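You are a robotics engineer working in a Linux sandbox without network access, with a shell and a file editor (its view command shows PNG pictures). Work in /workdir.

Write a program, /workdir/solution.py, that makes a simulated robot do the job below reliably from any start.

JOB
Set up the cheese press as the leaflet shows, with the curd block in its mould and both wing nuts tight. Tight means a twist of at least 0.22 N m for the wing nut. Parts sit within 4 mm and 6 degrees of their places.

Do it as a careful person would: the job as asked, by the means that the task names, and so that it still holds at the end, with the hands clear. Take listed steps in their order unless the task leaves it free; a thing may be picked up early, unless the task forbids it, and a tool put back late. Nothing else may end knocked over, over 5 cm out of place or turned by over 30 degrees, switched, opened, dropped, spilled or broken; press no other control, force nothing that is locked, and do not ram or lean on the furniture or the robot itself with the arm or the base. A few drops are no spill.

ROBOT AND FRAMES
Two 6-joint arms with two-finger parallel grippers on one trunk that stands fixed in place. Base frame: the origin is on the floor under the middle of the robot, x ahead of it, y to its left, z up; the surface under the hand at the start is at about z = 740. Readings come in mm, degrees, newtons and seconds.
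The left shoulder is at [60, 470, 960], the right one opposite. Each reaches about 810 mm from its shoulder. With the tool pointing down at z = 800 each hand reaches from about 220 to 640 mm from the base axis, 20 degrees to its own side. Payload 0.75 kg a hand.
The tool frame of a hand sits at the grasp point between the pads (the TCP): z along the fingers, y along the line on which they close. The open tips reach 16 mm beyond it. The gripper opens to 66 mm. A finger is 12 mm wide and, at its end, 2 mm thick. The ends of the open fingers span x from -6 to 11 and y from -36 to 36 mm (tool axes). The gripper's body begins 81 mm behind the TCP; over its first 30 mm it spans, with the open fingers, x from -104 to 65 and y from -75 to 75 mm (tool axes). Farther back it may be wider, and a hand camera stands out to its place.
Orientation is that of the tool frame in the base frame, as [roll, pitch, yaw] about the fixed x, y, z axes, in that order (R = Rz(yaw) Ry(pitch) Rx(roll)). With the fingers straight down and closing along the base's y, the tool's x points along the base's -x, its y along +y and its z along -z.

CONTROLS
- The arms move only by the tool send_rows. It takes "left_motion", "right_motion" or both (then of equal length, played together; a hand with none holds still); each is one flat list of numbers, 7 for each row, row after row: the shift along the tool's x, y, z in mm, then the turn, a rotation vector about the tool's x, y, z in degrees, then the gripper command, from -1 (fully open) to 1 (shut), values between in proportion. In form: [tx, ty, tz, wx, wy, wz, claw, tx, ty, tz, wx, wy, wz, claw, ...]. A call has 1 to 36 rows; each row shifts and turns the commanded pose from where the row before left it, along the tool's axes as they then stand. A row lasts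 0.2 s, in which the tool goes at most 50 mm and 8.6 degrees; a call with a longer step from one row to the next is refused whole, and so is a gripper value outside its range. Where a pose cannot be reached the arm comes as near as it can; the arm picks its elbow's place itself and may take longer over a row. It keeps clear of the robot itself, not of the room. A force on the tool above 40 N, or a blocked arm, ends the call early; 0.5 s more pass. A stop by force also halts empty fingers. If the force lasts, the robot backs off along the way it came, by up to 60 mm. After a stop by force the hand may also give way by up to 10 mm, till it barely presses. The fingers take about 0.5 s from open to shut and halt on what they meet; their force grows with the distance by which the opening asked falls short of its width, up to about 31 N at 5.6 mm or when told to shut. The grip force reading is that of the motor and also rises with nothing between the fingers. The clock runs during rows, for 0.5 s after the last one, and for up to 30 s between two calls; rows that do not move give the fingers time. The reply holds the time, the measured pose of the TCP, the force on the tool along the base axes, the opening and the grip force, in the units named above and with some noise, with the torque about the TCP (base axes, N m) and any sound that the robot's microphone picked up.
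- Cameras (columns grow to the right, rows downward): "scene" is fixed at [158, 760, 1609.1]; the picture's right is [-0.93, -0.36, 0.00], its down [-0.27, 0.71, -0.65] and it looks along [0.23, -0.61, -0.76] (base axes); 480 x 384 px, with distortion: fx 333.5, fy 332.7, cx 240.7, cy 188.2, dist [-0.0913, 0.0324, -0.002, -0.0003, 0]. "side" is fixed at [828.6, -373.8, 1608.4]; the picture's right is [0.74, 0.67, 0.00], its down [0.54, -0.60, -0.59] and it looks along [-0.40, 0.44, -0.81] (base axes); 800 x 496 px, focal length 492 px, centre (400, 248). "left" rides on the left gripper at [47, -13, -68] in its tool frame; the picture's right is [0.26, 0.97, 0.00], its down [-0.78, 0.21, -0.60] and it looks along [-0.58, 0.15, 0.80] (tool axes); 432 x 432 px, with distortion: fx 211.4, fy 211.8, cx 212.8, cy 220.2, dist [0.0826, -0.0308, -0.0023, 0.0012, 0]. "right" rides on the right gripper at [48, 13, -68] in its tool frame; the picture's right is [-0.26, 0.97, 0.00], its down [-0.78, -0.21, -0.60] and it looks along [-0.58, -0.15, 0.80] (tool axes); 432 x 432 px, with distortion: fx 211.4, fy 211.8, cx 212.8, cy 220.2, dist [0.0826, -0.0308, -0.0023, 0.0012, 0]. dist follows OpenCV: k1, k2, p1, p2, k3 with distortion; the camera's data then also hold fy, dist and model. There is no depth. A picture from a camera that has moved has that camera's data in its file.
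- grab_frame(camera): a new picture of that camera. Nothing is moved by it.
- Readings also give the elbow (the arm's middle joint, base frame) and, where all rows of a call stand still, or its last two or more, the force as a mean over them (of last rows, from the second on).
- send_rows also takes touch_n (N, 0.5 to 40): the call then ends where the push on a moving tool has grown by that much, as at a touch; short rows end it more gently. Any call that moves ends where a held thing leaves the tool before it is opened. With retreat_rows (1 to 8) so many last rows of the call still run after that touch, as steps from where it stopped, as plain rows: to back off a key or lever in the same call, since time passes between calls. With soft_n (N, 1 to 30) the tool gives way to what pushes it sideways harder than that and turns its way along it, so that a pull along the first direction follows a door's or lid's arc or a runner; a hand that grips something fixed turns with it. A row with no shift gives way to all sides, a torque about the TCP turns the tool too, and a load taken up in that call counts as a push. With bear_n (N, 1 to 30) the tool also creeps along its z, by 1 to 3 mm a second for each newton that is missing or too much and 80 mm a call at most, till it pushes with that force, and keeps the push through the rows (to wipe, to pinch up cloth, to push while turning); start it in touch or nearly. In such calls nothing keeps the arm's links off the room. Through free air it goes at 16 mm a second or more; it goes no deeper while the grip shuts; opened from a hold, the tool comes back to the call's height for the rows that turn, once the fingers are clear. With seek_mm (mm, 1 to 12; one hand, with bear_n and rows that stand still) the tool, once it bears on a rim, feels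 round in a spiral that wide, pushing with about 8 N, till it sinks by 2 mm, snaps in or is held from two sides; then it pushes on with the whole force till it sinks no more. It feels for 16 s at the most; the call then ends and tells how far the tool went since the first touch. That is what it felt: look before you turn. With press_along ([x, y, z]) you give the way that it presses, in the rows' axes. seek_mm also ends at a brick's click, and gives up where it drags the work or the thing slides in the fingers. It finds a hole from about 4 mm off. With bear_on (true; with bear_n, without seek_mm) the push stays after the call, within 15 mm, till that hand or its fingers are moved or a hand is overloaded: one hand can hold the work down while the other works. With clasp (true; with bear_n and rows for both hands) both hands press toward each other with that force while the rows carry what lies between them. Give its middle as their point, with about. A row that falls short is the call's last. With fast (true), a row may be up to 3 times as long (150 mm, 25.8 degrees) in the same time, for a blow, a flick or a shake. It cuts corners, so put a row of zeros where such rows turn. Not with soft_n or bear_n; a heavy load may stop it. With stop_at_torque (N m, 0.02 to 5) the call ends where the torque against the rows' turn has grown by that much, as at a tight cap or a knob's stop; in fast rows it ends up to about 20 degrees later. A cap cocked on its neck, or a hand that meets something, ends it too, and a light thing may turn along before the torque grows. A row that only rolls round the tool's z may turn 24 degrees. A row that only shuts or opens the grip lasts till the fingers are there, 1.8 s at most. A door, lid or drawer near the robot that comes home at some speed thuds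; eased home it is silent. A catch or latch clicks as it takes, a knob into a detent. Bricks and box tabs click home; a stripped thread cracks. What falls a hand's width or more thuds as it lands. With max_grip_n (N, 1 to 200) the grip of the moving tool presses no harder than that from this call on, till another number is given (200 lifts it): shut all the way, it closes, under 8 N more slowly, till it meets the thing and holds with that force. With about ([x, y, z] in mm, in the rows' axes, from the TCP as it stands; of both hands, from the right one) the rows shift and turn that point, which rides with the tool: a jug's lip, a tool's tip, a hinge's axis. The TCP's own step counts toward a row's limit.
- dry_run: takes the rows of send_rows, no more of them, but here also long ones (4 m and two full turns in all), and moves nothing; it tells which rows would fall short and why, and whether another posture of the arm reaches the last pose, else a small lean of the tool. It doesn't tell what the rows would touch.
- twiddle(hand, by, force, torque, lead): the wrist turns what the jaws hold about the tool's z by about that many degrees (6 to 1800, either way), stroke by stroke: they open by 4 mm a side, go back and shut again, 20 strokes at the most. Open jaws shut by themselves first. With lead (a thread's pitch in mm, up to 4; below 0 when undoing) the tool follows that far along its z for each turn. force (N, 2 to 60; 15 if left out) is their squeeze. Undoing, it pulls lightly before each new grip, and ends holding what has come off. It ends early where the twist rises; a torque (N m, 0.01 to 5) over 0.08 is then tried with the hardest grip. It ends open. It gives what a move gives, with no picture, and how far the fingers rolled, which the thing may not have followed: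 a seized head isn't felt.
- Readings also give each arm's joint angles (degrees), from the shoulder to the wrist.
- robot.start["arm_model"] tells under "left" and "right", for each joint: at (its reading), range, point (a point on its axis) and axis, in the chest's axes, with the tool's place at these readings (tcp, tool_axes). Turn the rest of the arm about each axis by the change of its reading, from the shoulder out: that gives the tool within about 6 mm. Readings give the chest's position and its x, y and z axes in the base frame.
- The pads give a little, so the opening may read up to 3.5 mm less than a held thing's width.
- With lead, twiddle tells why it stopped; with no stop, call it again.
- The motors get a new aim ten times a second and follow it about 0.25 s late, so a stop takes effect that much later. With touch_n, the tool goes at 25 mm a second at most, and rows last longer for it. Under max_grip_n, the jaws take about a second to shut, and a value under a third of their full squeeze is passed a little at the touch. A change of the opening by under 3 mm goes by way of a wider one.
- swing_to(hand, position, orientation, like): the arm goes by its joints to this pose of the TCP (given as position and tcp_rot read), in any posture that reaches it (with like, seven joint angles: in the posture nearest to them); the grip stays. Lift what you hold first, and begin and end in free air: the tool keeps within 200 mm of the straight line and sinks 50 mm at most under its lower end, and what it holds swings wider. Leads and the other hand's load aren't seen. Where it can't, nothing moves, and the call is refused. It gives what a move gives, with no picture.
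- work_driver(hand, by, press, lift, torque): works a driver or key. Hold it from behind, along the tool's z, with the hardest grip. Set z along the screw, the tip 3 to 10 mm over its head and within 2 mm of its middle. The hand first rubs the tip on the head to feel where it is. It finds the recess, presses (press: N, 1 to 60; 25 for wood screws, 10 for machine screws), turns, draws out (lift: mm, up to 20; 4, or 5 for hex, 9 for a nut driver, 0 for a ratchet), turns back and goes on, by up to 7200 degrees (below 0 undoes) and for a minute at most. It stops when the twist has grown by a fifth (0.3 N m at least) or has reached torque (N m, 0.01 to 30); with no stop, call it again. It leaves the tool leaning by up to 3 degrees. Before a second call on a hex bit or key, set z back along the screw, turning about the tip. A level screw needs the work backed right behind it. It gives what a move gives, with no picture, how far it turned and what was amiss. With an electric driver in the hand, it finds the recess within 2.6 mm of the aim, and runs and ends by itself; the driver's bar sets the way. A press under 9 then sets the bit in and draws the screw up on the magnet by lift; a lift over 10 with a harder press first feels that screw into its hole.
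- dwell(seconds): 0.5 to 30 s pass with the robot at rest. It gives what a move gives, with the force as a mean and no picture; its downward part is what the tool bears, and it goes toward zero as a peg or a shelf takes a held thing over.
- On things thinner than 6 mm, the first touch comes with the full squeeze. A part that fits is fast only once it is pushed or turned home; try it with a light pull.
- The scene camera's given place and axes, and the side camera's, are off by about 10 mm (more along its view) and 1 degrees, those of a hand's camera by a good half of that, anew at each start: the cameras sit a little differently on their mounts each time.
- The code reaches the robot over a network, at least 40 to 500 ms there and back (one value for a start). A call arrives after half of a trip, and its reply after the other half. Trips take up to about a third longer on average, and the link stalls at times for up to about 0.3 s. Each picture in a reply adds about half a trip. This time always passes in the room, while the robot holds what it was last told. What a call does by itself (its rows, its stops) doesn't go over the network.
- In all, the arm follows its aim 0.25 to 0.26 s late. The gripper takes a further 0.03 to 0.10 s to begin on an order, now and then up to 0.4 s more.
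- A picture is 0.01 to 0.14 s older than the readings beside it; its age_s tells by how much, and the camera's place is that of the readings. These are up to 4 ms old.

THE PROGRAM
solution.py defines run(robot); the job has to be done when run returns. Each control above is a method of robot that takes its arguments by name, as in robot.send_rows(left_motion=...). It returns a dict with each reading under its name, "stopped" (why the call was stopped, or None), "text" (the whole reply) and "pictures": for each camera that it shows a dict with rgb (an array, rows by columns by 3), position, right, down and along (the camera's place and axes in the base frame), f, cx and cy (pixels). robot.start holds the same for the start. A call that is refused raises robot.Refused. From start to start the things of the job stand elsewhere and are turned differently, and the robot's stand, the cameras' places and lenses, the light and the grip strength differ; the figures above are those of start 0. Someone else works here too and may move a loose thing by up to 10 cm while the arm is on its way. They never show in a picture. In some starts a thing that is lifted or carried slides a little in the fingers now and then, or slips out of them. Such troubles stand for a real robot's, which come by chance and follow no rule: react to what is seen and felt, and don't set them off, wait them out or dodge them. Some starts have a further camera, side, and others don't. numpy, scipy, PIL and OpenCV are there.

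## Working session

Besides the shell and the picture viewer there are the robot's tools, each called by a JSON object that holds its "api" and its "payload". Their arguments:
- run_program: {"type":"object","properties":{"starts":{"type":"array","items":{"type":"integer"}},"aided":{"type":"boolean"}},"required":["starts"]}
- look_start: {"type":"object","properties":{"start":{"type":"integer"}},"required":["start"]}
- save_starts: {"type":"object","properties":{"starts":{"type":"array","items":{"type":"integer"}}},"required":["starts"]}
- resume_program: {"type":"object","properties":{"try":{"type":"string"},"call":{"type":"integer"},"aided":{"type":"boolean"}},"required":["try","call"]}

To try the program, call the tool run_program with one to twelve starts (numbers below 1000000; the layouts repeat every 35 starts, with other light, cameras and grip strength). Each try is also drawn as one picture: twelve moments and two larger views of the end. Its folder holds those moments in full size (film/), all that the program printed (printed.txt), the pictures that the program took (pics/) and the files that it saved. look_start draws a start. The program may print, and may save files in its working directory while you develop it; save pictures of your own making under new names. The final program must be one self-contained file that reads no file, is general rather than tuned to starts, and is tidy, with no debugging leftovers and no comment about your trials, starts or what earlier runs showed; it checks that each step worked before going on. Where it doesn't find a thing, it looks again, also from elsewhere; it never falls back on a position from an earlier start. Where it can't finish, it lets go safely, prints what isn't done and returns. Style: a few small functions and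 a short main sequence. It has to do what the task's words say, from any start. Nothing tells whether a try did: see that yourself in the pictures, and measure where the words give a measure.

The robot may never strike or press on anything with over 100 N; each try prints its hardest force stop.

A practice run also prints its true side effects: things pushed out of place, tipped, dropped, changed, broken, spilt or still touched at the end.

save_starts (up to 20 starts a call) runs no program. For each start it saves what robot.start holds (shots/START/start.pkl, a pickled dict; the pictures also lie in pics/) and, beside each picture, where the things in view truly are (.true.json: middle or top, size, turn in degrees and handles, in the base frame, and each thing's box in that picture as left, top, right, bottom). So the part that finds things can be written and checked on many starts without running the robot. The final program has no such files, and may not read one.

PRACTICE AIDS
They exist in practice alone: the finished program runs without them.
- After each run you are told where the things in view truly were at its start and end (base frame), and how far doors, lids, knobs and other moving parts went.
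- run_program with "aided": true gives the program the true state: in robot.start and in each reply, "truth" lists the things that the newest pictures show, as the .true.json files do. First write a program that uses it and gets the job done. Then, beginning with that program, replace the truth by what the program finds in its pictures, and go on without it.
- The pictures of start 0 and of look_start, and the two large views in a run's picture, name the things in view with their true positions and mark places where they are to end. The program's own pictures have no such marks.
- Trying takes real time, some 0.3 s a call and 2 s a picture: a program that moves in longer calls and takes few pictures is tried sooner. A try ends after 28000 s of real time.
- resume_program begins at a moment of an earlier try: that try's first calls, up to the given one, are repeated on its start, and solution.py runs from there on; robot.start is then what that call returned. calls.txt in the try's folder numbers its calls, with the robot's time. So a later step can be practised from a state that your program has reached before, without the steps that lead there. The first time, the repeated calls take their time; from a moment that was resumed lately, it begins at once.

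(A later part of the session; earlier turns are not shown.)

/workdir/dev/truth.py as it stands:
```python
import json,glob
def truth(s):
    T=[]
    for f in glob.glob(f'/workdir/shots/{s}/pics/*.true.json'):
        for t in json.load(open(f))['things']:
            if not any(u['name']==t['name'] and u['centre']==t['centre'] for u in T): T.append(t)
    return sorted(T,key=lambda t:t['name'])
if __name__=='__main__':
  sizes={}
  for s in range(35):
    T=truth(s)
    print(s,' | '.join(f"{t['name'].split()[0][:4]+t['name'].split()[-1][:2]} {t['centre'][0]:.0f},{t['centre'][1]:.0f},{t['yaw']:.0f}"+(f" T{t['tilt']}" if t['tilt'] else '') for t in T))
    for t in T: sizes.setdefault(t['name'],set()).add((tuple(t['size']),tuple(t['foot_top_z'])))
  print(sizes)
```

View /workdir/view/a.png

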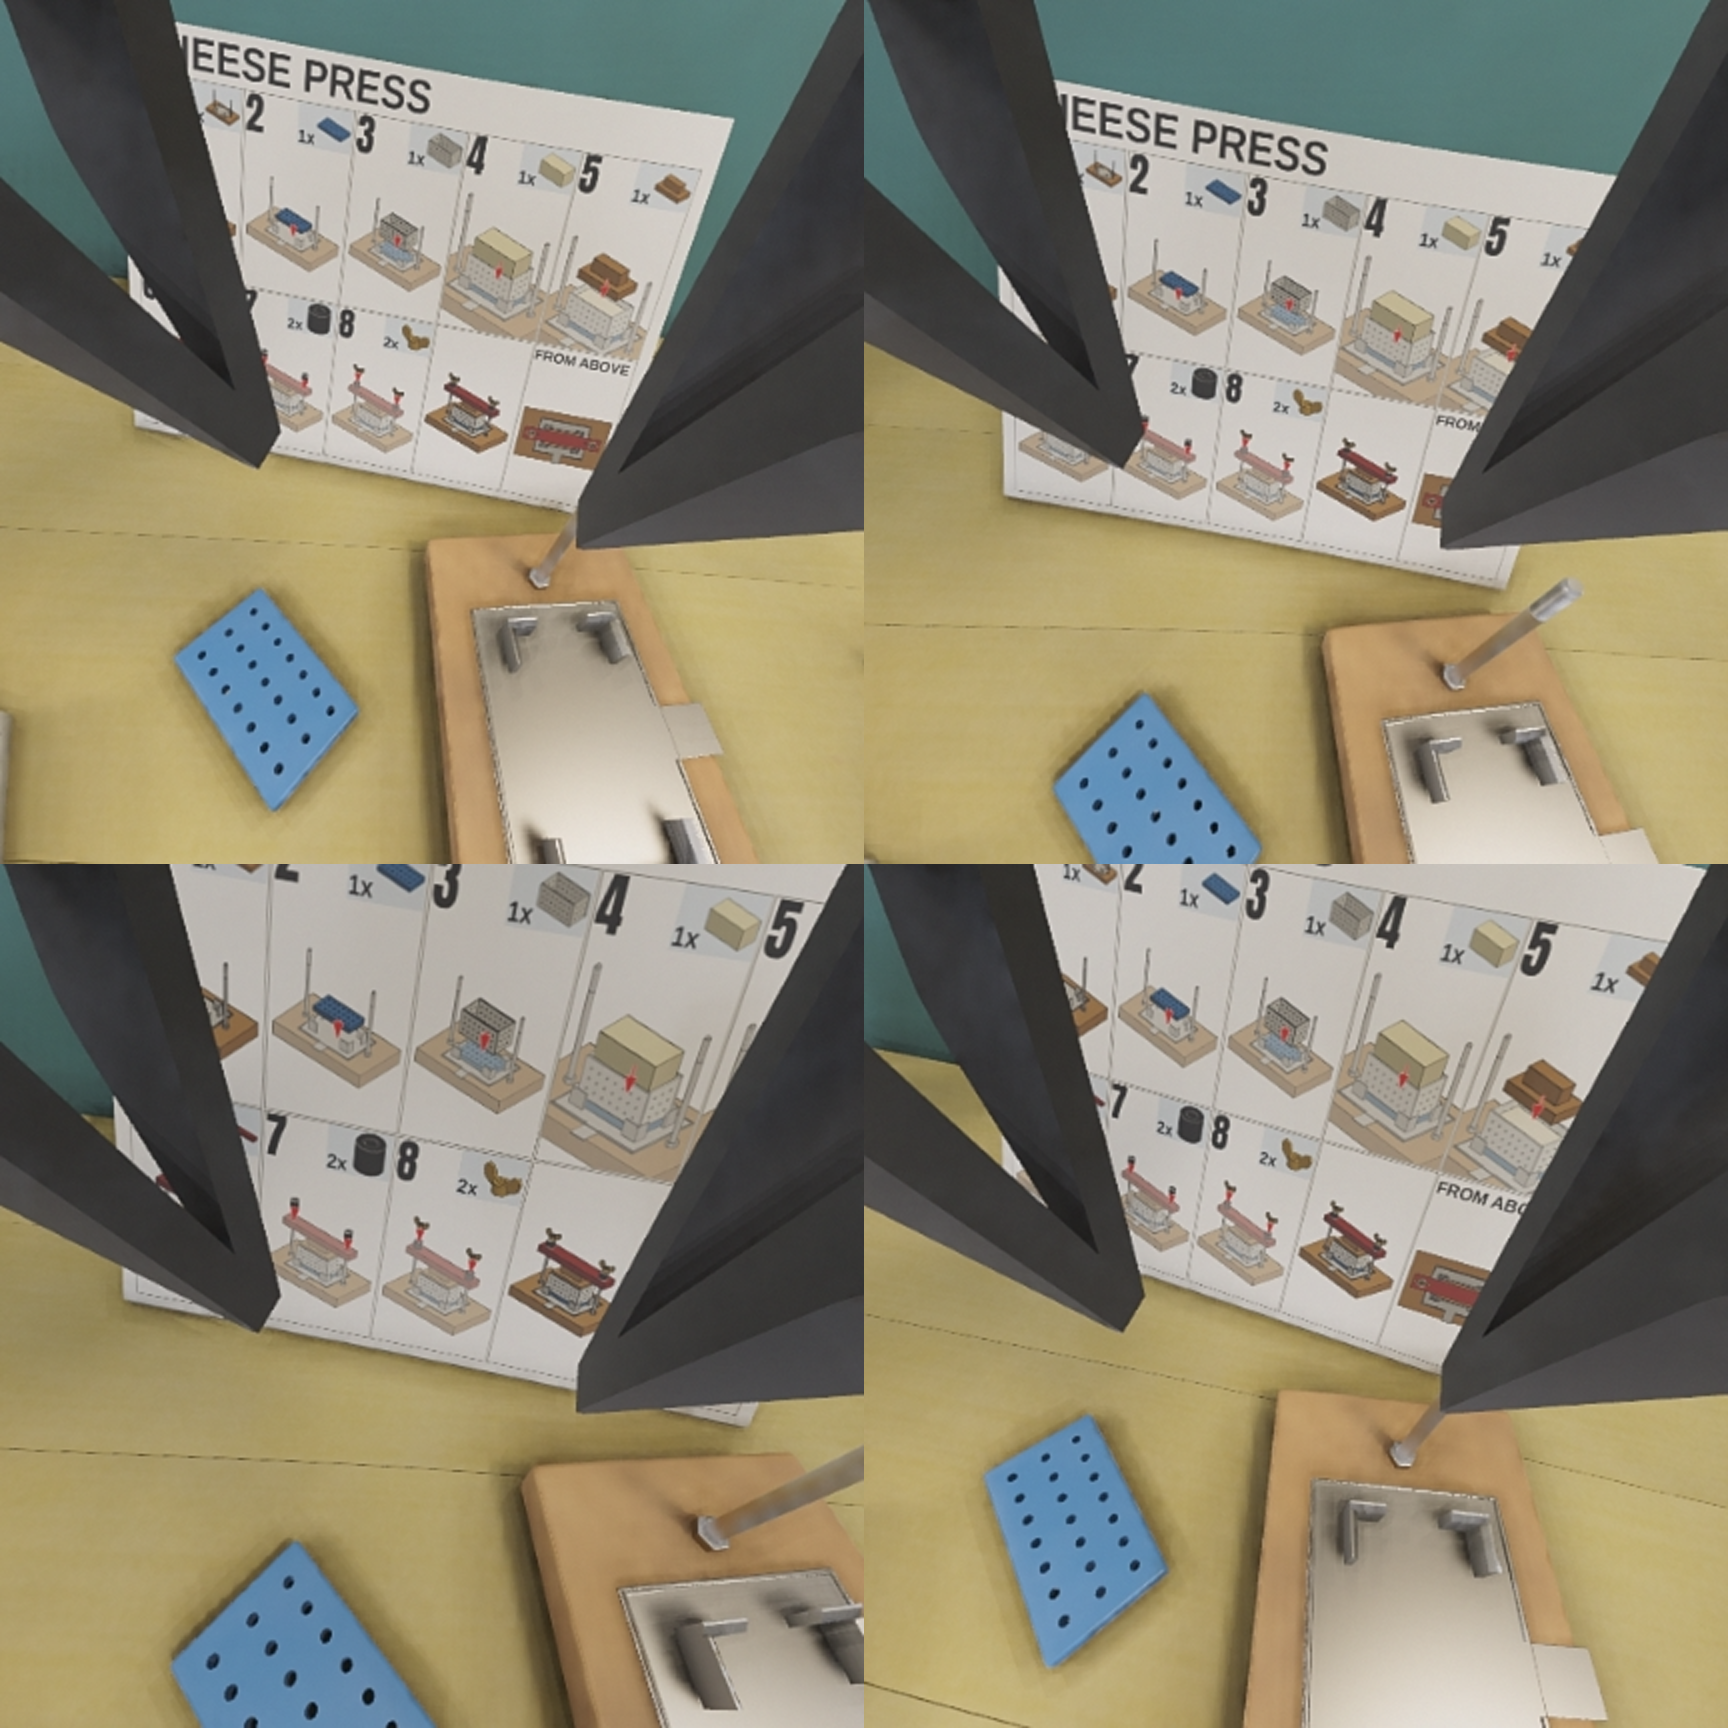

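```bash
cd /workdir
cat > dev/lib0.py <<'E'
import numpy as np, pickle
from scipy.spatial.transform import Rotation as Rot
def pose(r,h):
    return np.array(r[h+'_position'],float), Rot.from_euler('xyz',r[h+'_tcp_rot'],degrees=True).as_matrix()
def rows_to(p0,R0,p1,R1,claw,step=40,turn=8):
    w=Rot.from_matrix(R0.T@R1).as_rotvec()
    n=int(max(1,np.ceil(np.linalg.norm(p1-p0)/step),np.ceil(np.degrees(np.linalg.norm(w))/turn)))
    rows=[];R=R0
    for i in range(n):
        rows+=list(R.T@(p1-p0)/n)+list(np.degrees(w)/n)+[claw]
        R=R@Rot.from_rotvec(w/n).as_matrix()
    return [float(x) for x in rows]
def down(yaw,pitch=0):
    return Rot.from_euler('z',yaw,degrees=True).as_matrix()@Rot.from_euler('y',-pitch,degrees=True).as_matrix()@np.diag([-1.,1,-1])
class Bot:
    def __init__(s,robot):
        s.robot=robot; s.r=robot.start; s.log=[]; s.cmd={h:pose(s.r,h) for h in ('left','right')}; s.claw={'left':-1,'right':-1}
    def go(s,h,p,R=None,claw=None,step=40,quiet=False,hold=0,**kw):
        if claw is not None: s.claw[h]=claw
        p=np.array(p,float); p0,R0=s.cmd[h]; R=R0 if R is None else R
        s.r=r=s.robot.send_rows(**{h+'_motion':rows_to(p0,R0,p,R,s.claw[h],step)+[0,0,0,0,0,0,s.claw[h]]*hold},**kw)
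        s.cmd[h]=(p,R)
        q,Q=pose(r,h)
        extra=[l for l in r['text'].split('\n') if not l.startswith(('left_','right_','chest','t:')) and 'joints allow' not in l]
        if not quiet: print(h,'t',r['t'],'cmd',p.round(1),'err',(q-p).round(1),np.degrees(Rot.from_matrix(Q@R.T).as_rotvec()).round(1),'F',r[h+'_wrist_force'],'w',r[h+'_grip_width'],r[h+'_grasp_force'],r['stopped'],extra)
        s.log.append(dict(r,cmd=(h,p,R)))
        return r
    def shot(s,h):
        g=s.robot.grab_frame(camera=h); s.log.append(dict(g,reading=s.r,hand=h)); return g
    def save(s): pickle.dump(s.log,open('log.pkl','wb'))
E
cat dev/lib0.py > solution.py; cat >> solution.py <<'E'
def run(robot):
    b=Bot(robot)
    b.go('left',[300,350,1000],down(0))
    h='right'
    b.go(h,[400,-150,900],down(45))
    b.go(h,[400,-150,900],hold=3)
    p=np.array([400,-150,900.])
    for ax in ([.7,.7,0],[-.7,.7,0],[0,0,1]):
        for sg in [1]*8+[-1]*14+[1]*6:
            p=p+sg*np.array(ax)*1.0
            b.go(h,p)
    # close-ups
    for p,R in [([330,-150,830],down(30)),([290,-100,820],down(30)),([290,-130,810],down(100)),([420,-240,800],down(0)),([310,-240,800],down(0)),
                ([540,-210,790],down(20)),([540,-215,800],down(100)),([535,-215,800],down(50,20)),([545,-316,790],down(10)),([530,-316,790],down(10,30)),([450,-200,960],down(45)),
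                ([440,-30,950],down(45,10)),([410,-20,940],down(45,20)),([450,-20,860],down(90,20)),([470,10,850],down(90,25)),([470,-20,950],down(90,25))]:
        b.go(h,p,R,hold=1); b.shot(h)
    b.go(h,[350,-300,1000],down(0))
    h='left'
    for p,R in [([440,360,850],down(0)),([420,360,840],down(28)),([440,380,840],down(-62)),([440,520,850],down(0)),([500,240,820],down(-30)),([510,230,800],down(30)),([450,150,950],down(-45)),([480,130,870],down(-82,15)),([490,90,850],down(-82,25)),([490,110,950],down(-82,25))]:
        b.go(h,p,R,hold=1); b.shot(h)
    b.go(h,[350,300,1000],down(0))
    for c in (-1,-.5,0,.5,1):
        b.go(h,[350,300,1000],claw=c,hold=4); b.shot(h)
    b.save()
E
```

```text
(no output)
```

{"api": "run_program", "payload": {"starts": [0], "aided": true}}

```text
start 0: the program ran to its end; ended at 178 s after 151 calls; force stops 0; side effects: none; picture: runs/004_start0/film.png
truly, at the start (base frame, mm): press base middle [501.0, 44.0, 827.0], turned 8.0 degrees; drain grid middle [525.0, 228.0, 746.0], turned -131.0 degrees; cheese mould middle [450.0, 363.0, 765.0], turned 28.0 degrees; curd block middle [459.0, 534.0, 772.0], turned 130.0 degrees; press block middle [301.0, -108.0, 760.0], turned -159.0 degrees; cross bar middle [376.0, -235.0, 749.0], turned -2.0 degrees; spacer sleeve middle [551.0, -316.0, 750.0], turned 72.0 degrees; spacer sleeve middle [250.0, 99.0, 750.0], turned -51.0 degrees; wing nut middle [332.0, 134.0, 752.0], turned -102.0 degrees; wing nut middle [548.0, -208.0, 752.0], turned 49.0 degrees
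truly, at the end (base frame, mm): press base middle [501.0, 44.0, 827.0], turned 8.0 degrees; drain grid middle [525.0, 228.0, 746.0], turned -131.0 degrees; cheese mould middle [450.0, 363.0, 765.0], turned 28.0 degrees; curd block middle [459.0, 534.0, 772.0], turned 130.0 degrees; press block middle [301.0, -108.0, 760.0], turned -159.0 degrees; cross bar middle [376.0, -235.0, 749.0], turned -2.0 degrees; spacer sleeve middle [551.0, -316.0, 750.0], turned 72.0 degrees; spacer sleeve middle [250.0, 99.0, 750.0], turned -51.0 degrees; wing nut middle [332.0, 134.0, 752.0], turned -102.0 degrees; wing nut middle [548.0, -208.0, 752.0], turned 49.0 degrees; curd board middle [533.0, 516.0, 746.0], turned -76.0 degrees
 [-3.8, -3.0, -1.3] w 65.9 0.0 None []
right t 122.5 cmd [440. -30. 950.] err [-5.1  0.1  0. ] [0.1 0.1 0.4] F [-4.4, -6.0, -2.1] w 65.9 0.0 None []
right t 124.4 cmd [410. -20. 940.] err [ -2.    2.1 -10.7] [-1.   0.7  0.3] F [4.1, 6.4, 0.0] w 65.9 0.0 None []
right t 127.0 cmd [450. -20. 860.] err [-0.4  1.4  2.3] [ 0.  -0.1 -0. ] F [-4.1, -4.2, 0.4] w 65.9 0.0 None []
right t 128.7 cmd [470.  10. 850.] err [-3.2  2.8  2.9] [-0.1  0.   0. ] F [-5.9, -4.8, -0.5] w 65.9 0.1 None []
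right t 130.8 cmd [470. -20. 950.] err [ -3.3   2.4 -17.3] [-1.   1.4  0.2] F [0.1, 0.7, -2.0] w 65.9 0.1 None []
right t 134.5 cmd [ 350. -300. 1000.] err [-0.9  1.8 -3.5] [0.5 0.3 0.5] F [3.2, 2.0, -0.6] w 65.9 0.0 None []
left t 136.7 cmd [440. 360. 850.] err [-2.  -1.5  2.1] [-0.1  0.4 -0.1] F [-2.5, 1.7, 2.0] w 65.8 0.1 None []
left t 139.0 cmd [420. 360. 840.] err [-1.6 -1.2 -4.7] [-0.2  0.9  0.2] F [3.8, -0.6, -0.9] w 65.8 0.1 None []
left t 142.8 cmd [440. 380. 840.] err [-3.4 -3.3  0.5] [-0.5  0.2  0.4] F [-2.6, 0.9, -0.5] w 65.8 0.1 None []
left t 145.9 cmd [440. 520. 850.] err [-4.5 -3.1 -8.8] [-0.9  0.8 -0.3] F [1.8, 0.7, -2.6] w 65.8 0.0 None []
left t 149.0 cmd [500. 240. 820.] err [-3.5 -1.7 -0.4] [-0.3  0.4  0.3] F [-2.9, 2.2, -0.1] w 65.8 0.1 None []
left t 152.0 cmd [510. 230. 800.] err [-0.7  0.2  0. ] [-0.3  0.5 -0.2] F [-4.5, 2.2, 0.5] w 65.8 0.1 None []
left t 155.5 cmd [450. 150. 950.] err [ -2.7   2.4 -10.7] [0.7 1.1 0.2] F [0.3, -0.4, -2.6] w 65.8 0.0 None []
left t 158.0 cmd [480. 130. 870.] err [-0.3 -0.9  2.8] [-0.2 -0.3 -0.1] F [-1.0, -0.5, 1.3] w 65.8 0.0 None []
left t 159.8 cmd [490.  90. 850.] err [-1.2  2.3 -1.9] [0.6 0.5 0.2] F [-4.0, 3.1, 1.5] w 65.8 0.0 None []
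left t 161.9 cmd [490. 110. 950.] err [ -3.1  -1.7 -16.8] [ 0.9  1.6 -0.2] F [1.0, -0.7, -1.8] w 65.8 0.1 None []
left t 165.3 cmd [ 350.  300. 1000.] err [ 0.2 -3.3 -1.5] [-0.3  0.4 -0.2] F [3.1, -2.7, -0.2] w 65.8 0.0 None []
left t 167.2 cmd [ 350.  300. 1000.] err [-0.3 -2.9 -1.5] [-0.3  0.4 -0.1] F [3.5, -2.1, -0.1] w 65.8 0.1 None []
left t 169.6 cmd [ 350.  300. 1000.] err [-1.4 -2.  -1.8] [-0.2  0.5 -0.2] F [2.8, -1.6, 0.4] w 50.1 0.0 None []
left t 172.1 cmd [ 350.  300. 1000.] err [-1.4 -1.7 -1.7] [-0.1  0.5 -0.2] F [1.7, -1.3, 0.0] w 32.9 0.1 None []
left t 174.6 cmd [ 350.  300. 1000.] err [-1.8 -0.8 -1.7] [-0.1  0.6 -0.2] F [0.7, -1.1, -0.9] w 16.8 0.1 None []
left t 177.0 cmd [ 350.  300. 1000.] err [-1.7 -0.7 -1.5] [-0.1  0.6 -0.2] F [1.6, -0.1, -1.1] w 0.1 23.8 None []
```

```bash
cd /workdir; head -100 runs/004_start0/printed.txt | cut -d' ' -f3- | sed 's/ w 65.*None \[\]//; s/  */ /g'; python3 -c "
import cv2,numpy as np,glob
fs=sorted(glob.glob('runs/004_start0/pics/*.png'))[4:]
ims=[]
for f in fs:
    i=cv2.rotate(cv2.imread(f),cv2.ROTATE_180); cv2.putText(i,f.split('/')[-1][:-4],(5,420),0,.7,(0,0,255),2); ims.append(i)
while len(ims)%16: ims.append(ims[0]*0)
for k in range(len(ims)//16):
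    cv2.imwrite(f'view/a{k}.png',np.vstack([np.hstack(ims[k*16+r*4:k*16+r*4+4]) for r in range(4)]))
"
```

```text
1.7 cmd [ 300. 350. 1000.] err [-2.4 -1.6 -0.3] [ 0.1 0.3 -0. ] F [2.8, -1.6, 0.8]
3.7 cmd [ 400. -150. 900.] err [-1.5 2.3 7.4] [ 0.4 -0.4 -0.3] F [0.8, 1.6, 2.0]
5.3 cmd [ 400. -150. 900.] err [-1.6 2.4 6.8] [ 0.4 -0.4 -0.3] F [0.9, 0.7, 1.5]
6.3 cmd [ 400.7 -149.3 900. ] err [-2.5 1.7 5.3] [ 0.2 -0.2 -0.2] F [-1.8, -1.3, 1.2]
7.3 cmd [ 401.4 -148.6 900. ] err [-3.1 0.6 2.4] [-0. -0. -0.2] F [-3.4, -3.6, -0.1]
8.4 cmd [ 402.1 -147.9 900. ] err [-2.6 0.8 2.5] [ 0.1 -0.1 -0.2] F [-2.8, -2.8, -1.1]
9.4 cmd [ 402.8 -147.2 900. ] err [-2.2 0.2 1.8] [ 0.1 -0.1 -0.2] F [-2.5, -3.2, -1.2]
10.4 cmd [ 403.5 -146.5 900. ] err [-2.7 -0.3 1.9] [ 0.1 -0.1 -0.1] F [-3.5, -2.7, -0.9]
11.4 cmd [ 404.2 -145.8 900. ] err [-1.5 0.3 2. ] [ 0.1 -0.1 -0.1] F [-3.2, -2.5, -0.5]
12.4 cmd [ 404.9 -145.1 900. ] err [-1.3 0.2 1.7] [ 0.1 -0.1 -0.1] F [-3.0, -2.9, -0.4]
13.4 cmd [ 405.6 -144.4 900. ] err [-1.3 0.5 1.8] [ 0.1 -0.1 -0.1] F [-3.4, -4.4, -1.3]
14.4 cmd [ 404.9 -145.1 900. ] err [-0.5 1.3 1.9] [ 0.1 -0.1 -0.1] F [-2.1, -2.6, -1.1]
15.4 cmd [ 404.2 -145.8 900. ] err [0.3 2. 1.9] [ 0.2 -0.1 -0.1] F [-2.1, -1.1, 0.0]
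16.4 cmd [ 403.5 -146.5 900. ] err [0.9 2.7 1.8] [ 0.2 -0.1 -0.1] F [0.2, 0.8, 0.5]
17.4 cmd [ 402.8 -147.2 900. ] err [0.5 2.4 0. ] [ 0.1 -0. -0.1] F [2.1, 1.8, 1.4]
18.4 cmd [ 402.1 -147.9 900. ] err [ 0.4 2. -1.5] [ 0. 0.1 -0.1] F [2.2, 1.9, 0.2]
19.4 cmd [ 401.4 -148.6 900. ] err [-0.5 1.4 -3.5] [-0.2 0.4 -0.1] F [3.9, 2.7, 0.5]
20.5 cmd [ 400.7 -149.3 900. ] err [-0.7 1.2 -5.2] [-0.4 0.5 -0.1] F [4.5, 3.6, -0.5]
21.5 cmd [ 400. -150. 900.] err [-0.1 1.1 -5.9] [-0.5 0.6 -0.1] F [3.9, 3.7, 0.0]
22.5 cmd [ 399.3 -150.7 900. ] err [-0.4 0.6 -6.1] [-0.6 0.7 -0.1] F [4.1, 3.5, -0.4]
23.5 cmd [ 398.6 -151.4 900. ] err [ 0.1 1.2 -6.3] [-0.6 0.7 -0.1] F [4.7, 4.0, -0.4]
24.5 cmd [ 397.9 -152.1 900. ] err [-0.3 0.7 -6.3] [-0.6 0.7 -0.1] F [4.9, 2.6, 0.1]
25.5 cmd [ 397.2 -152.8 900. ] err [-0.6 0.5 -6.6] [-0.6 0.7 -0.1] F [4.4, 3.8, -0.4]
26.7 cmd [ 396.5 -153.5 900. ] err [-1. 0.1 -5.5] [-0.6 0.7 -0.1] F [3.8, 3.7, 0.0]
27.7 cmd [ 395.8 -154.2 900. ] err [-0.5 0.6 -5.5] [-0.6 0.7 -0.1] F [3.4, 3.6, -0.9]
28.7 cmd [ 396.5 -153.5 900. ] err [-1.1 -0. -5.4] [-0.5 0.6 -0.1] F [3.4, 3.4, -0.4]
29.7 cmd [ 397.2 -152.8 900. ] err [-1.7 -0.7 -5.3] [-0.5 0.6 -0.1] F [0.9, 0.8, -1.2]
30.7 cmd [ 397.9 -152.1 900. ] err [-1.7 -0.9 -4.4] [-0.4 0.5 -0.1] F [-1.8, -1.3, -2.1]
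31.8 cmd [ 398.6 -151.4 900. ] err [-1.5 -0.5 -2.8] [-0.1 0.3 -0.1] F [-1.7, -2.8, -1.8]
32.8 cmd [ 399.3 -150.7 900. ] err [-1.6 -0.3 -1.5] [-0.1 0.2 -0.1] F [-2.4, -2.6, -0.3]
33.8 cmd [ 400. -150. 900.] err [-1.4 -0.5 0. ] [ 0. 0.1 -0.1] F [-2.6, -3.1, -0.1]
34.8 cmd [ 399.3 -149.3 900. ] err [-0.6 -1.1 0.2] [ 0. 0.1 -0.1] F [-2.9, -2.2, -0.6]
35.8 cmd [ 398.6 -148.6 900. ] err [-0.5 -1.1 0.1] [ 0.1 0.1 -0.1] F [-1.2, -1.7, -0.3]
36.8 cmd [ 397.9 -147.9 900. ] err [-0.3 -1.1 0. ] [ 0.1 0.1 -0.1] F [-1.9, -0.9, 0.0]
37.8 cmd [ 397.2 -147.2 900. ] err [-0.2 -0.9 0.2] [ 0.1 0.1 -0.1] F [-0.7, -1.2, 0.2]
38.8 cmd [ 396.5 -146.5 900. ] err [ 0.4 -1.3 0.2] [ 0.1 0.1 -0.1] F [-1.3, -1.5, 0.5]
39.8 cmd [ 395.8 -145.8 900. ] err [ 0.4 -1.4 0. ] [ 0.1 0.1 -0.1] F [-1.0, -0.8, 1.1]
40.8 cmd [ 395.1 -145.1 900. ] err [ 1. -1.4 0.3] [ 0.1 0.1 -0.2] F [-1.4, -1.8, -1.1]
41.8 cmd [ 394.4 -144.4 900. ] err [ 0.6 -1.1 0.4] [ 0.1 0.1 -0.2] F [-0.3, -0.4, 0.8]
42.9 cmd [ 395.1 -145.1 900. ] err [-0.1 -0.3 0.5] [ 0.1 0.1 -0.2] F [-1.4, -0.5, -0.4]
43.9 cmd [ 395.8 -145.8 900. ] err [-0.8 0.4 0.6] [ 0.1 0.1 -0.2] F [-0.4, -1.7, -0.2]
44.9 cmd [ 396.5 -146.5 900. ] err [-1.5 1.2 0.6] [ 0.1 -0. -0.2] F [-1.5, -2.4, -1.2]
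45.9 cmd [ 397.2 -147.2 900. ] err [-2.1 1.9 0.7] [ 0.1 -0. -0.1] F [-1.1, -0.6, 0.5]
46.9 cmd [ 397.9 -147.9 900. ] err [-1.6 1.5 0.7] [ 0.1 -0. -0.1] F [-2.3, -2.4, -1.0]
47.9 cmd [ 398.6 -148.6 900. ] err [-1.3 1.4 0.6] [ 0.1 -0. -0.1] F [-1.1, -1.7, -0.1]
48.9 cmd [ 399.3 -149.3 900. ] err [-1.9 2. 0.6] [ 0.1 -0. -0.1] F [-2.1, -1.6, -0.3]
49.9 cmd [ 400. -150. 900.] err [-2. 2.2 1. ] [ 0.1 -0. -0.1] F [-0.5, 0.5, 0.6]
50.9 cmd [ 400.7 -150.7 900. ] err [-0.9 0.9 0.9] [ 0.1 -0. -0.1] F [-1.6, -0.7, 0.1]
51.9 cmd [ 401.4 -151.4 900. ] err [-1.5 1.6 0.9] [ 0.1 -0. -0.1] F [-0.8, -0.1, -0.1]
53.0 cmd [ 402.1 -152.1 900. ] err [-1.5 1.7 0.9] [ 0.1 -0. -0.1] F [-1.0, -0.5, -0.3]
54.0 cmd [ 402.8 -152.8 900. ] err [-1.3 1.4 0.8] [ 0.1 -0. -0.1] F [-1.3, -0.7, 0.4]
55.0 cmd [ 403.5 -153.5 900. ] err [-1.4 1.2 0.8] [ 0.1 -0. -0.1] F [-0.5, -0.8, 0.4]
56.0 cmd [ 404.2 -154.2 900. ] err [-1. 0.9 1. ] [ 0.1 -0. -0.1] F [-0.8, -0.5, -0.2]
57.0 cmd [ 403.5 -153.5 900. ] err [-0.3 0.2 1. ] [ 0.1 -0. -0.1] F [1.6, 1.4, 0.4]
58.0 cmd [ 402.8 -152.8 900. ] err [ 0.4 -0.6 0.9] [ 0.1 -0. -0.1] F [0.6, 0.5, 0.4]
59.0 cmd [ 402.1 -152.1 900. ] err [ 1. -1.3 0.8] [ 0.1 -0. -0.2] F [-0.2, 1.3, -1.3]
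60.0 cmd [ 401.4 -151.4 900. ] err [ 0.9 -0.9 0.8] [ 0.1 -0. -0.2] F [-0.6, -1.7, -0.8]
61.0 cmd [ 400.7 -150.7 900. ] err [ 0.7 -0.6 0.7] [ 0.1 -0. -0.1] F [-0.6, -1.0, -0.6]
62.0 cmd [ 400. -150. 900.] err [ 0.5 -0.5 0.7] [ 0.1 -0. -0.1] F [-0.9, -0.6, 0.7]
63.0 cmd [ 400. -150. 901.] err [ 0.5 -0.4 -0.3] [ 0.1 -0. -0.1] F [-1.6, -0.3, -1.0]
64.1 cmd [ 400. -150. 902.] err [ 0.1 -0.7 -1.2] [ 0.1 0.1 -0.1] F [-0.5, -2.1, -0.9]
65.1 cmd [ 400. -150. 903.] err [-0.1 -0.7 -2.2] [-0.1 0.2 -0.1] F [-1.3, -2.3, -0.9]
66.1 cmd [ 400. -150. 904.] err [-0.5 -1. -3. ] [-0.1 0.3 -0.1] F [-1.1, -0.8, -1.7]
67.1 cmd [ 400. -150. 905.] err [-0.7 -1.5 -3.5] [-0.3 0.4 -0.1] F [-1.4, -1.9, -1.1]
68.1 cmd [ 400. -150. 906.] err [-0.9 -1.7 -4.3] [-0.4 0.5 -0.1] F [-1.7, -0.9, -1.8]
69.1 cmd [ 400. -150. 907.] err [-1. -1.7 -5. ] [-0.4 0.5 -0.1] F [-0.6, 0.2, -0.7]
70.1 cmd [ 400. -150. 908.] err [-1.6 -1.9 -5.9] [-0.4 0.6 -0.1] F [0.0, -0.4, -1.5]
71.1 cmd [ 400. -150. 907.] err [-1.4 -1.7 -4.6] [-0.4 0.6 -0.1] F [-1.0, -1.1, -1.0]
72.2 cmd [ 400. -150. 906.] err [-1.3 -1.7 -3.1] [-0.4 0.6 -0.1] F [-0.8, -0.9, -0.1]
73.2 cmd [ 400. -150. 905.] err [-0.4 -1. -2.1] [-0.2 0.4 -0.1] F [-0.1, 0.9, 0.9]
74.2 cmd [ 400. -150. 904.] err [ 0. -0.6 -1.1] [-0.1 0.2 -0.1] F [1.7, 1.2, -0.1]
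75.2 cmd [ 400. -150. 903.] err [ 0.2 -0.2 -0.1] [ 0. 0.1 -0.1] F [1.4, 1.3, 0.8]
76.2 cmd [ 400. -150. 902.] err [0.5 0.1 0.8] [ 0.1 -0. -0.1] F [0.4, 0.6, 1.2]
77.2 cmd [ 400. -150. 901.] err [0.8 0.2 1.6] [ 0.2 -0.1 -0.1] F [0.1, -0.1, 1.5]
78.2 cmd [ 400. -150. 900.] err [1. 0.4 2.6] [ 0.2 -0.1 -0.1] F [-0.4, -0.3, 0.5]
79.2 cmd [ 400. -150. 899.] err [1. 0.5 3.4] [ 0.3 -0.1 -0.1] F [0.0, -0.5, 1.6]
80.2 cmd [ 400. -150. 898.] err [1.9 1.2 4.4] [ 0.5 -0.4 -0.1] F [1.0, 0.7, 1.6]
81.2 cmd [ 400. -150. 897.] err [1.8 1.1 5.1] [ 0.5 -0.4 -0.1] F [0.6, 0.5, 1.7]
82.2 cmd [ 400. -150. 896.] err [2. 1.3 5.5] [ 0.6 -0.4 -0.1] F [1.0, 0.7, 1.9]
83.3 cmd [ 400. -150. 895.] err [1.9 1.5 5.8] [ 0.5 -0.4 -0.1] F [0.2, 0.6, 1.8]
84.3 cmd [ 400. -150. 894.] err [1.9 1.5 6.4] [ 0.6 -0.4 -0.1] F [0.0, -0.3, 1.7]
85.3 cmd [ 400. -150. 895.] err [1.8 1.5 5.1] [ 0.5 -0.4 -0.1] F [0.7, -0.1, 1.3]
86.3 cmd [ 400. -150. 896.] err [1.1 1.1 3.2] [ 0.4 -0.3 -0.1] F [0.9, 1.5, 1.0]
87.3 cmd [ 400. -150. 897.] err [1. 1.1 2. ] [ 0.4 -0.3 -0.1] F [-0.1, -0.7, 0.1]
88.3 cmd [ 400. -150. 898.] err [0.7 0.8 1. ] [ 0.3 -0.1 -0.1] F [-1.3, -1.9, 0.1]
89.3 cmd [ 400. -150. 899.] err [ 0.6 0.6 -0.3] [ 0.2 -0.1 -0.1] F [-0.9, -0.1, -0.2]
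90.3 cmd [ 400. -150. 900.] err [ 0.3 0.3 -1.3] [ 0.1 -0. -0.1] F [-0.4, 0.3, -0.3]
92.0 cmd [ 330. -150. 830.] err [ 0.1 -0.8 -4.2] [-0.6 0.6 0.2] F [3.4, 3.6, -0.4]
93.8 cmd [ 290. -100. 820.] err [2.4 1.5 3.1] [ 0.3 -0.1 0.1] F [-1.3, -2.4, -0.2]
97.1 cmd [ 290. -130. 810.] err [-0.4 1.7 -4.8] [-0.9 0.5 -0.4] F [2.6, 3.2, -1.5]
101.2 cmd [ 420. -240. 800.] err [-2.7 1.8 1.5] [0.4 0. 0.5] F [-3.0, -2.5, 1.0]
103.2 cmd [ 310. -240. 800.] err [ 0.5 -0.3 -3.1] [-0.1 0.3 0.2] F [2.3, 2.7, -1.8]
105.9 cmd [ 540. -210. 790.] err [-1.1 0.1 -2.1] [ 0.4 0.4 -0.1] F [-5.0, -3.2, 0.4]
109.6 cmd [ 540. -215. 800.] err [ -2.9 3.6 -10.3] [-0.2 1. -0.2] F [2.5, 2.2, -1.2]
112.4 cmd [ 535. -215. 800.] err [ -2.8 3. -10.1] [-0.1 1.2 0.4] F [5.5, 2.1, -1.8]
115.1 cmd [ 545. -316. 790.] err [-1. 4.1 0.8] [0.9 0.2 0.1] F [-6.0, -2.3, 0.9]
117.4 cmd [ 530. -316. 790.] err [-1.1 1.4 -7.2] [ 0.2 1.3 -0.4] F [3.7, 1.4, -2.5]
120.0 cmd [ 450. -200. 960.] err [-3.1 0.6 2.8] [ 0.3 -0. -0.3] F [-3.8, -3.0, -1.3]
122.5 cmd [440. -30. 950.] err [-5.1 0.1 0. ] [0.1 0.1 0.4] F [-4.4, -6.0, -2.1]
124.4 cmd [410. -20. 940.] err [ -2. 2.1 -10.7] [-1. 0.7 0.3] F [4.1, 6.4, 0.0]
```

View /workdir/view/a0.png

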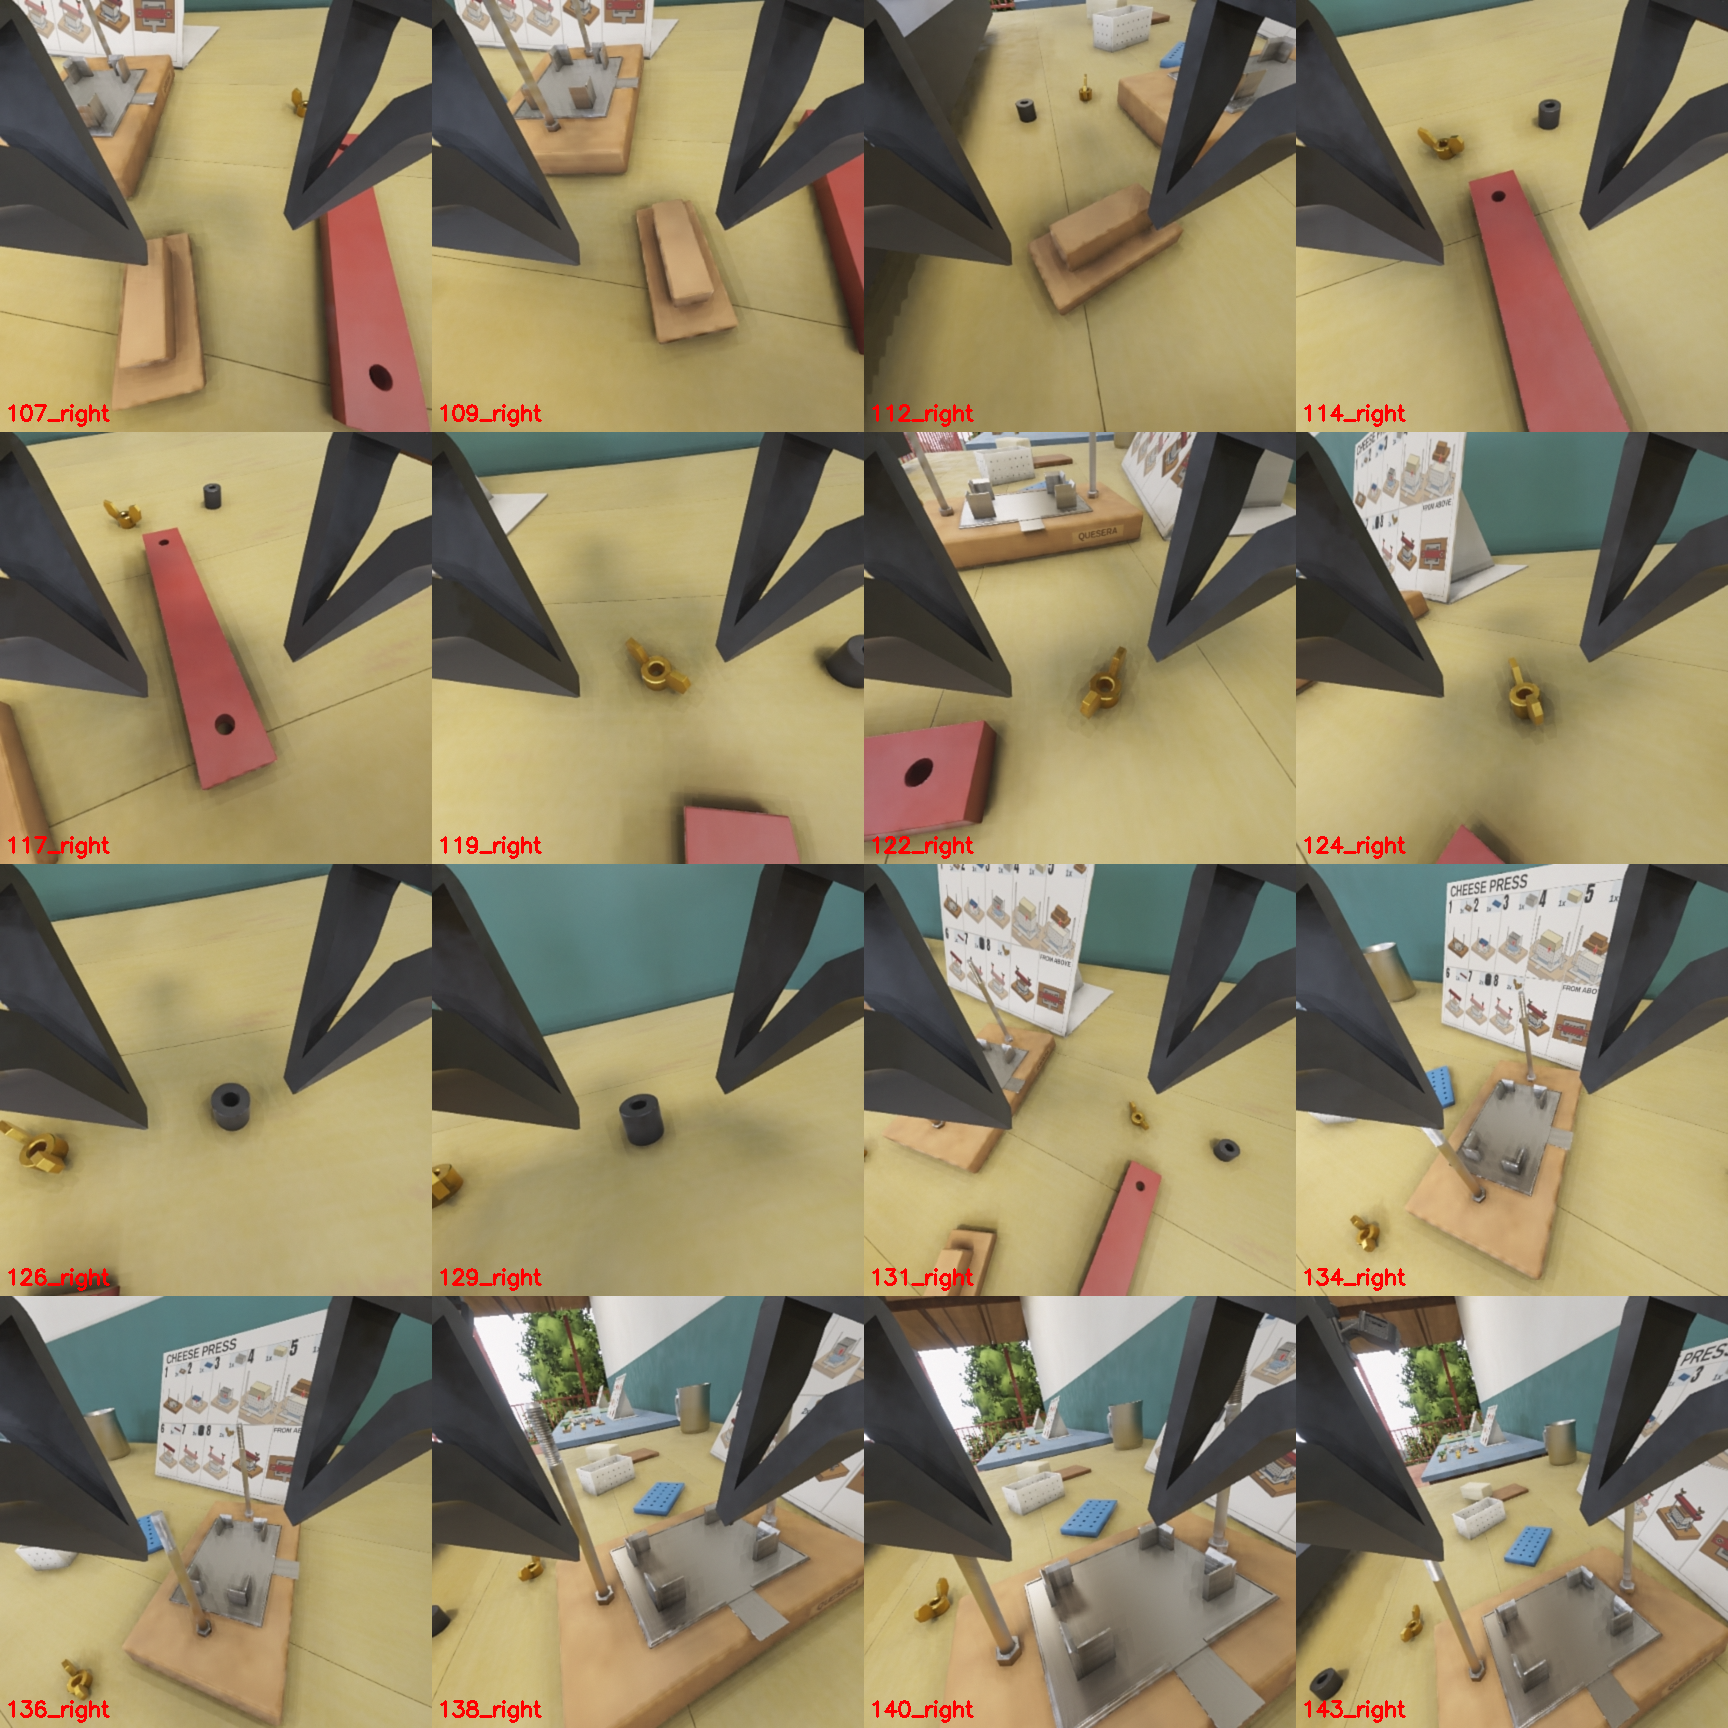

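View /workdir/view/a1.png

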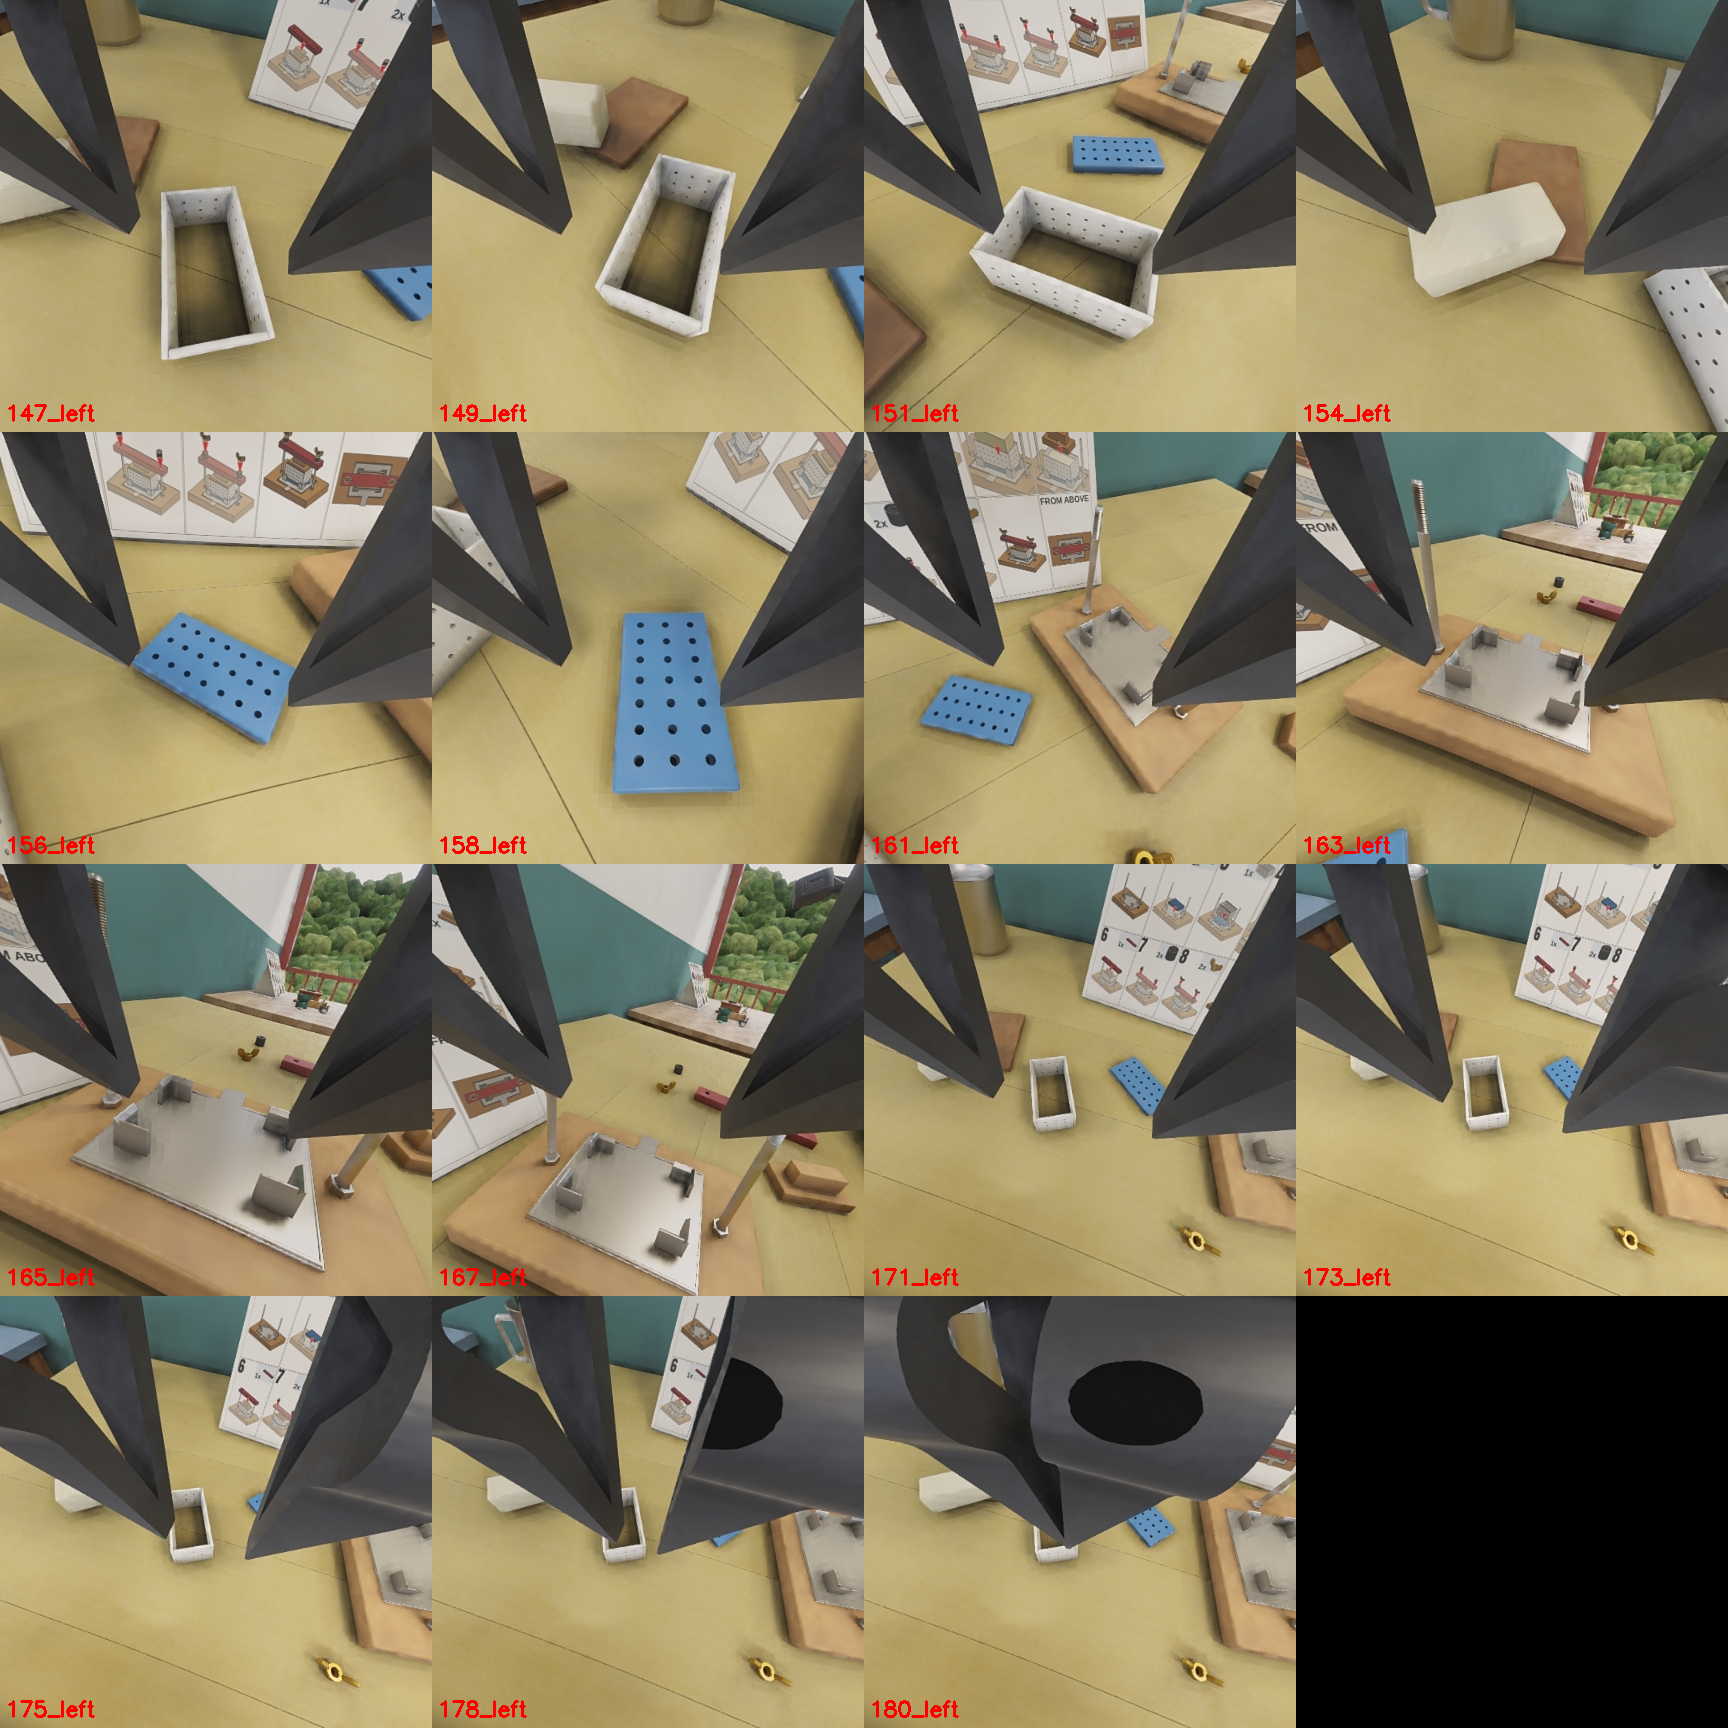

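```bash
cd /workdir; cat > dev/crop.py <<'E'
import cv2,numpy as np,sys
def crop(f,x,y,w,h,s):
    i=cv2.rotate(cv2.imread(f),cv2.ROTATE_180)[y:y+h,x:x+w]
    return cv2.resize(i,None,fx=s,fy=s,interpolation=cv2.INTER_CUBIC)
if __name__=='__main__':
    P='runs/004_start0/pics/'
    a=crop(P+'140_right.png',110,190,320,220,4)
    b=np.hstack([crop(P+'119_right.png',185,195,80,80,4),crop(P+'124_right.png',188,218,80,80,4),crop(P+'126_right.png',0,240,80,80,4),crop(P+'126_right.png',190,205,80,80,4)])
    c=np.hstack([crop(P+'138_right.png',70,100,80,80,4),crop(P+'163_left.png',85,40,80,80,4),crop(P+'163_left.png',230,145,40,40,8),crop(P+'165_left.png',235,290,80,80,4)])
    cv2.imwrite('view/a.png',np.vstack([a,b,c]))
E
python3 dev/crop.py
```

```text
(no output)
```

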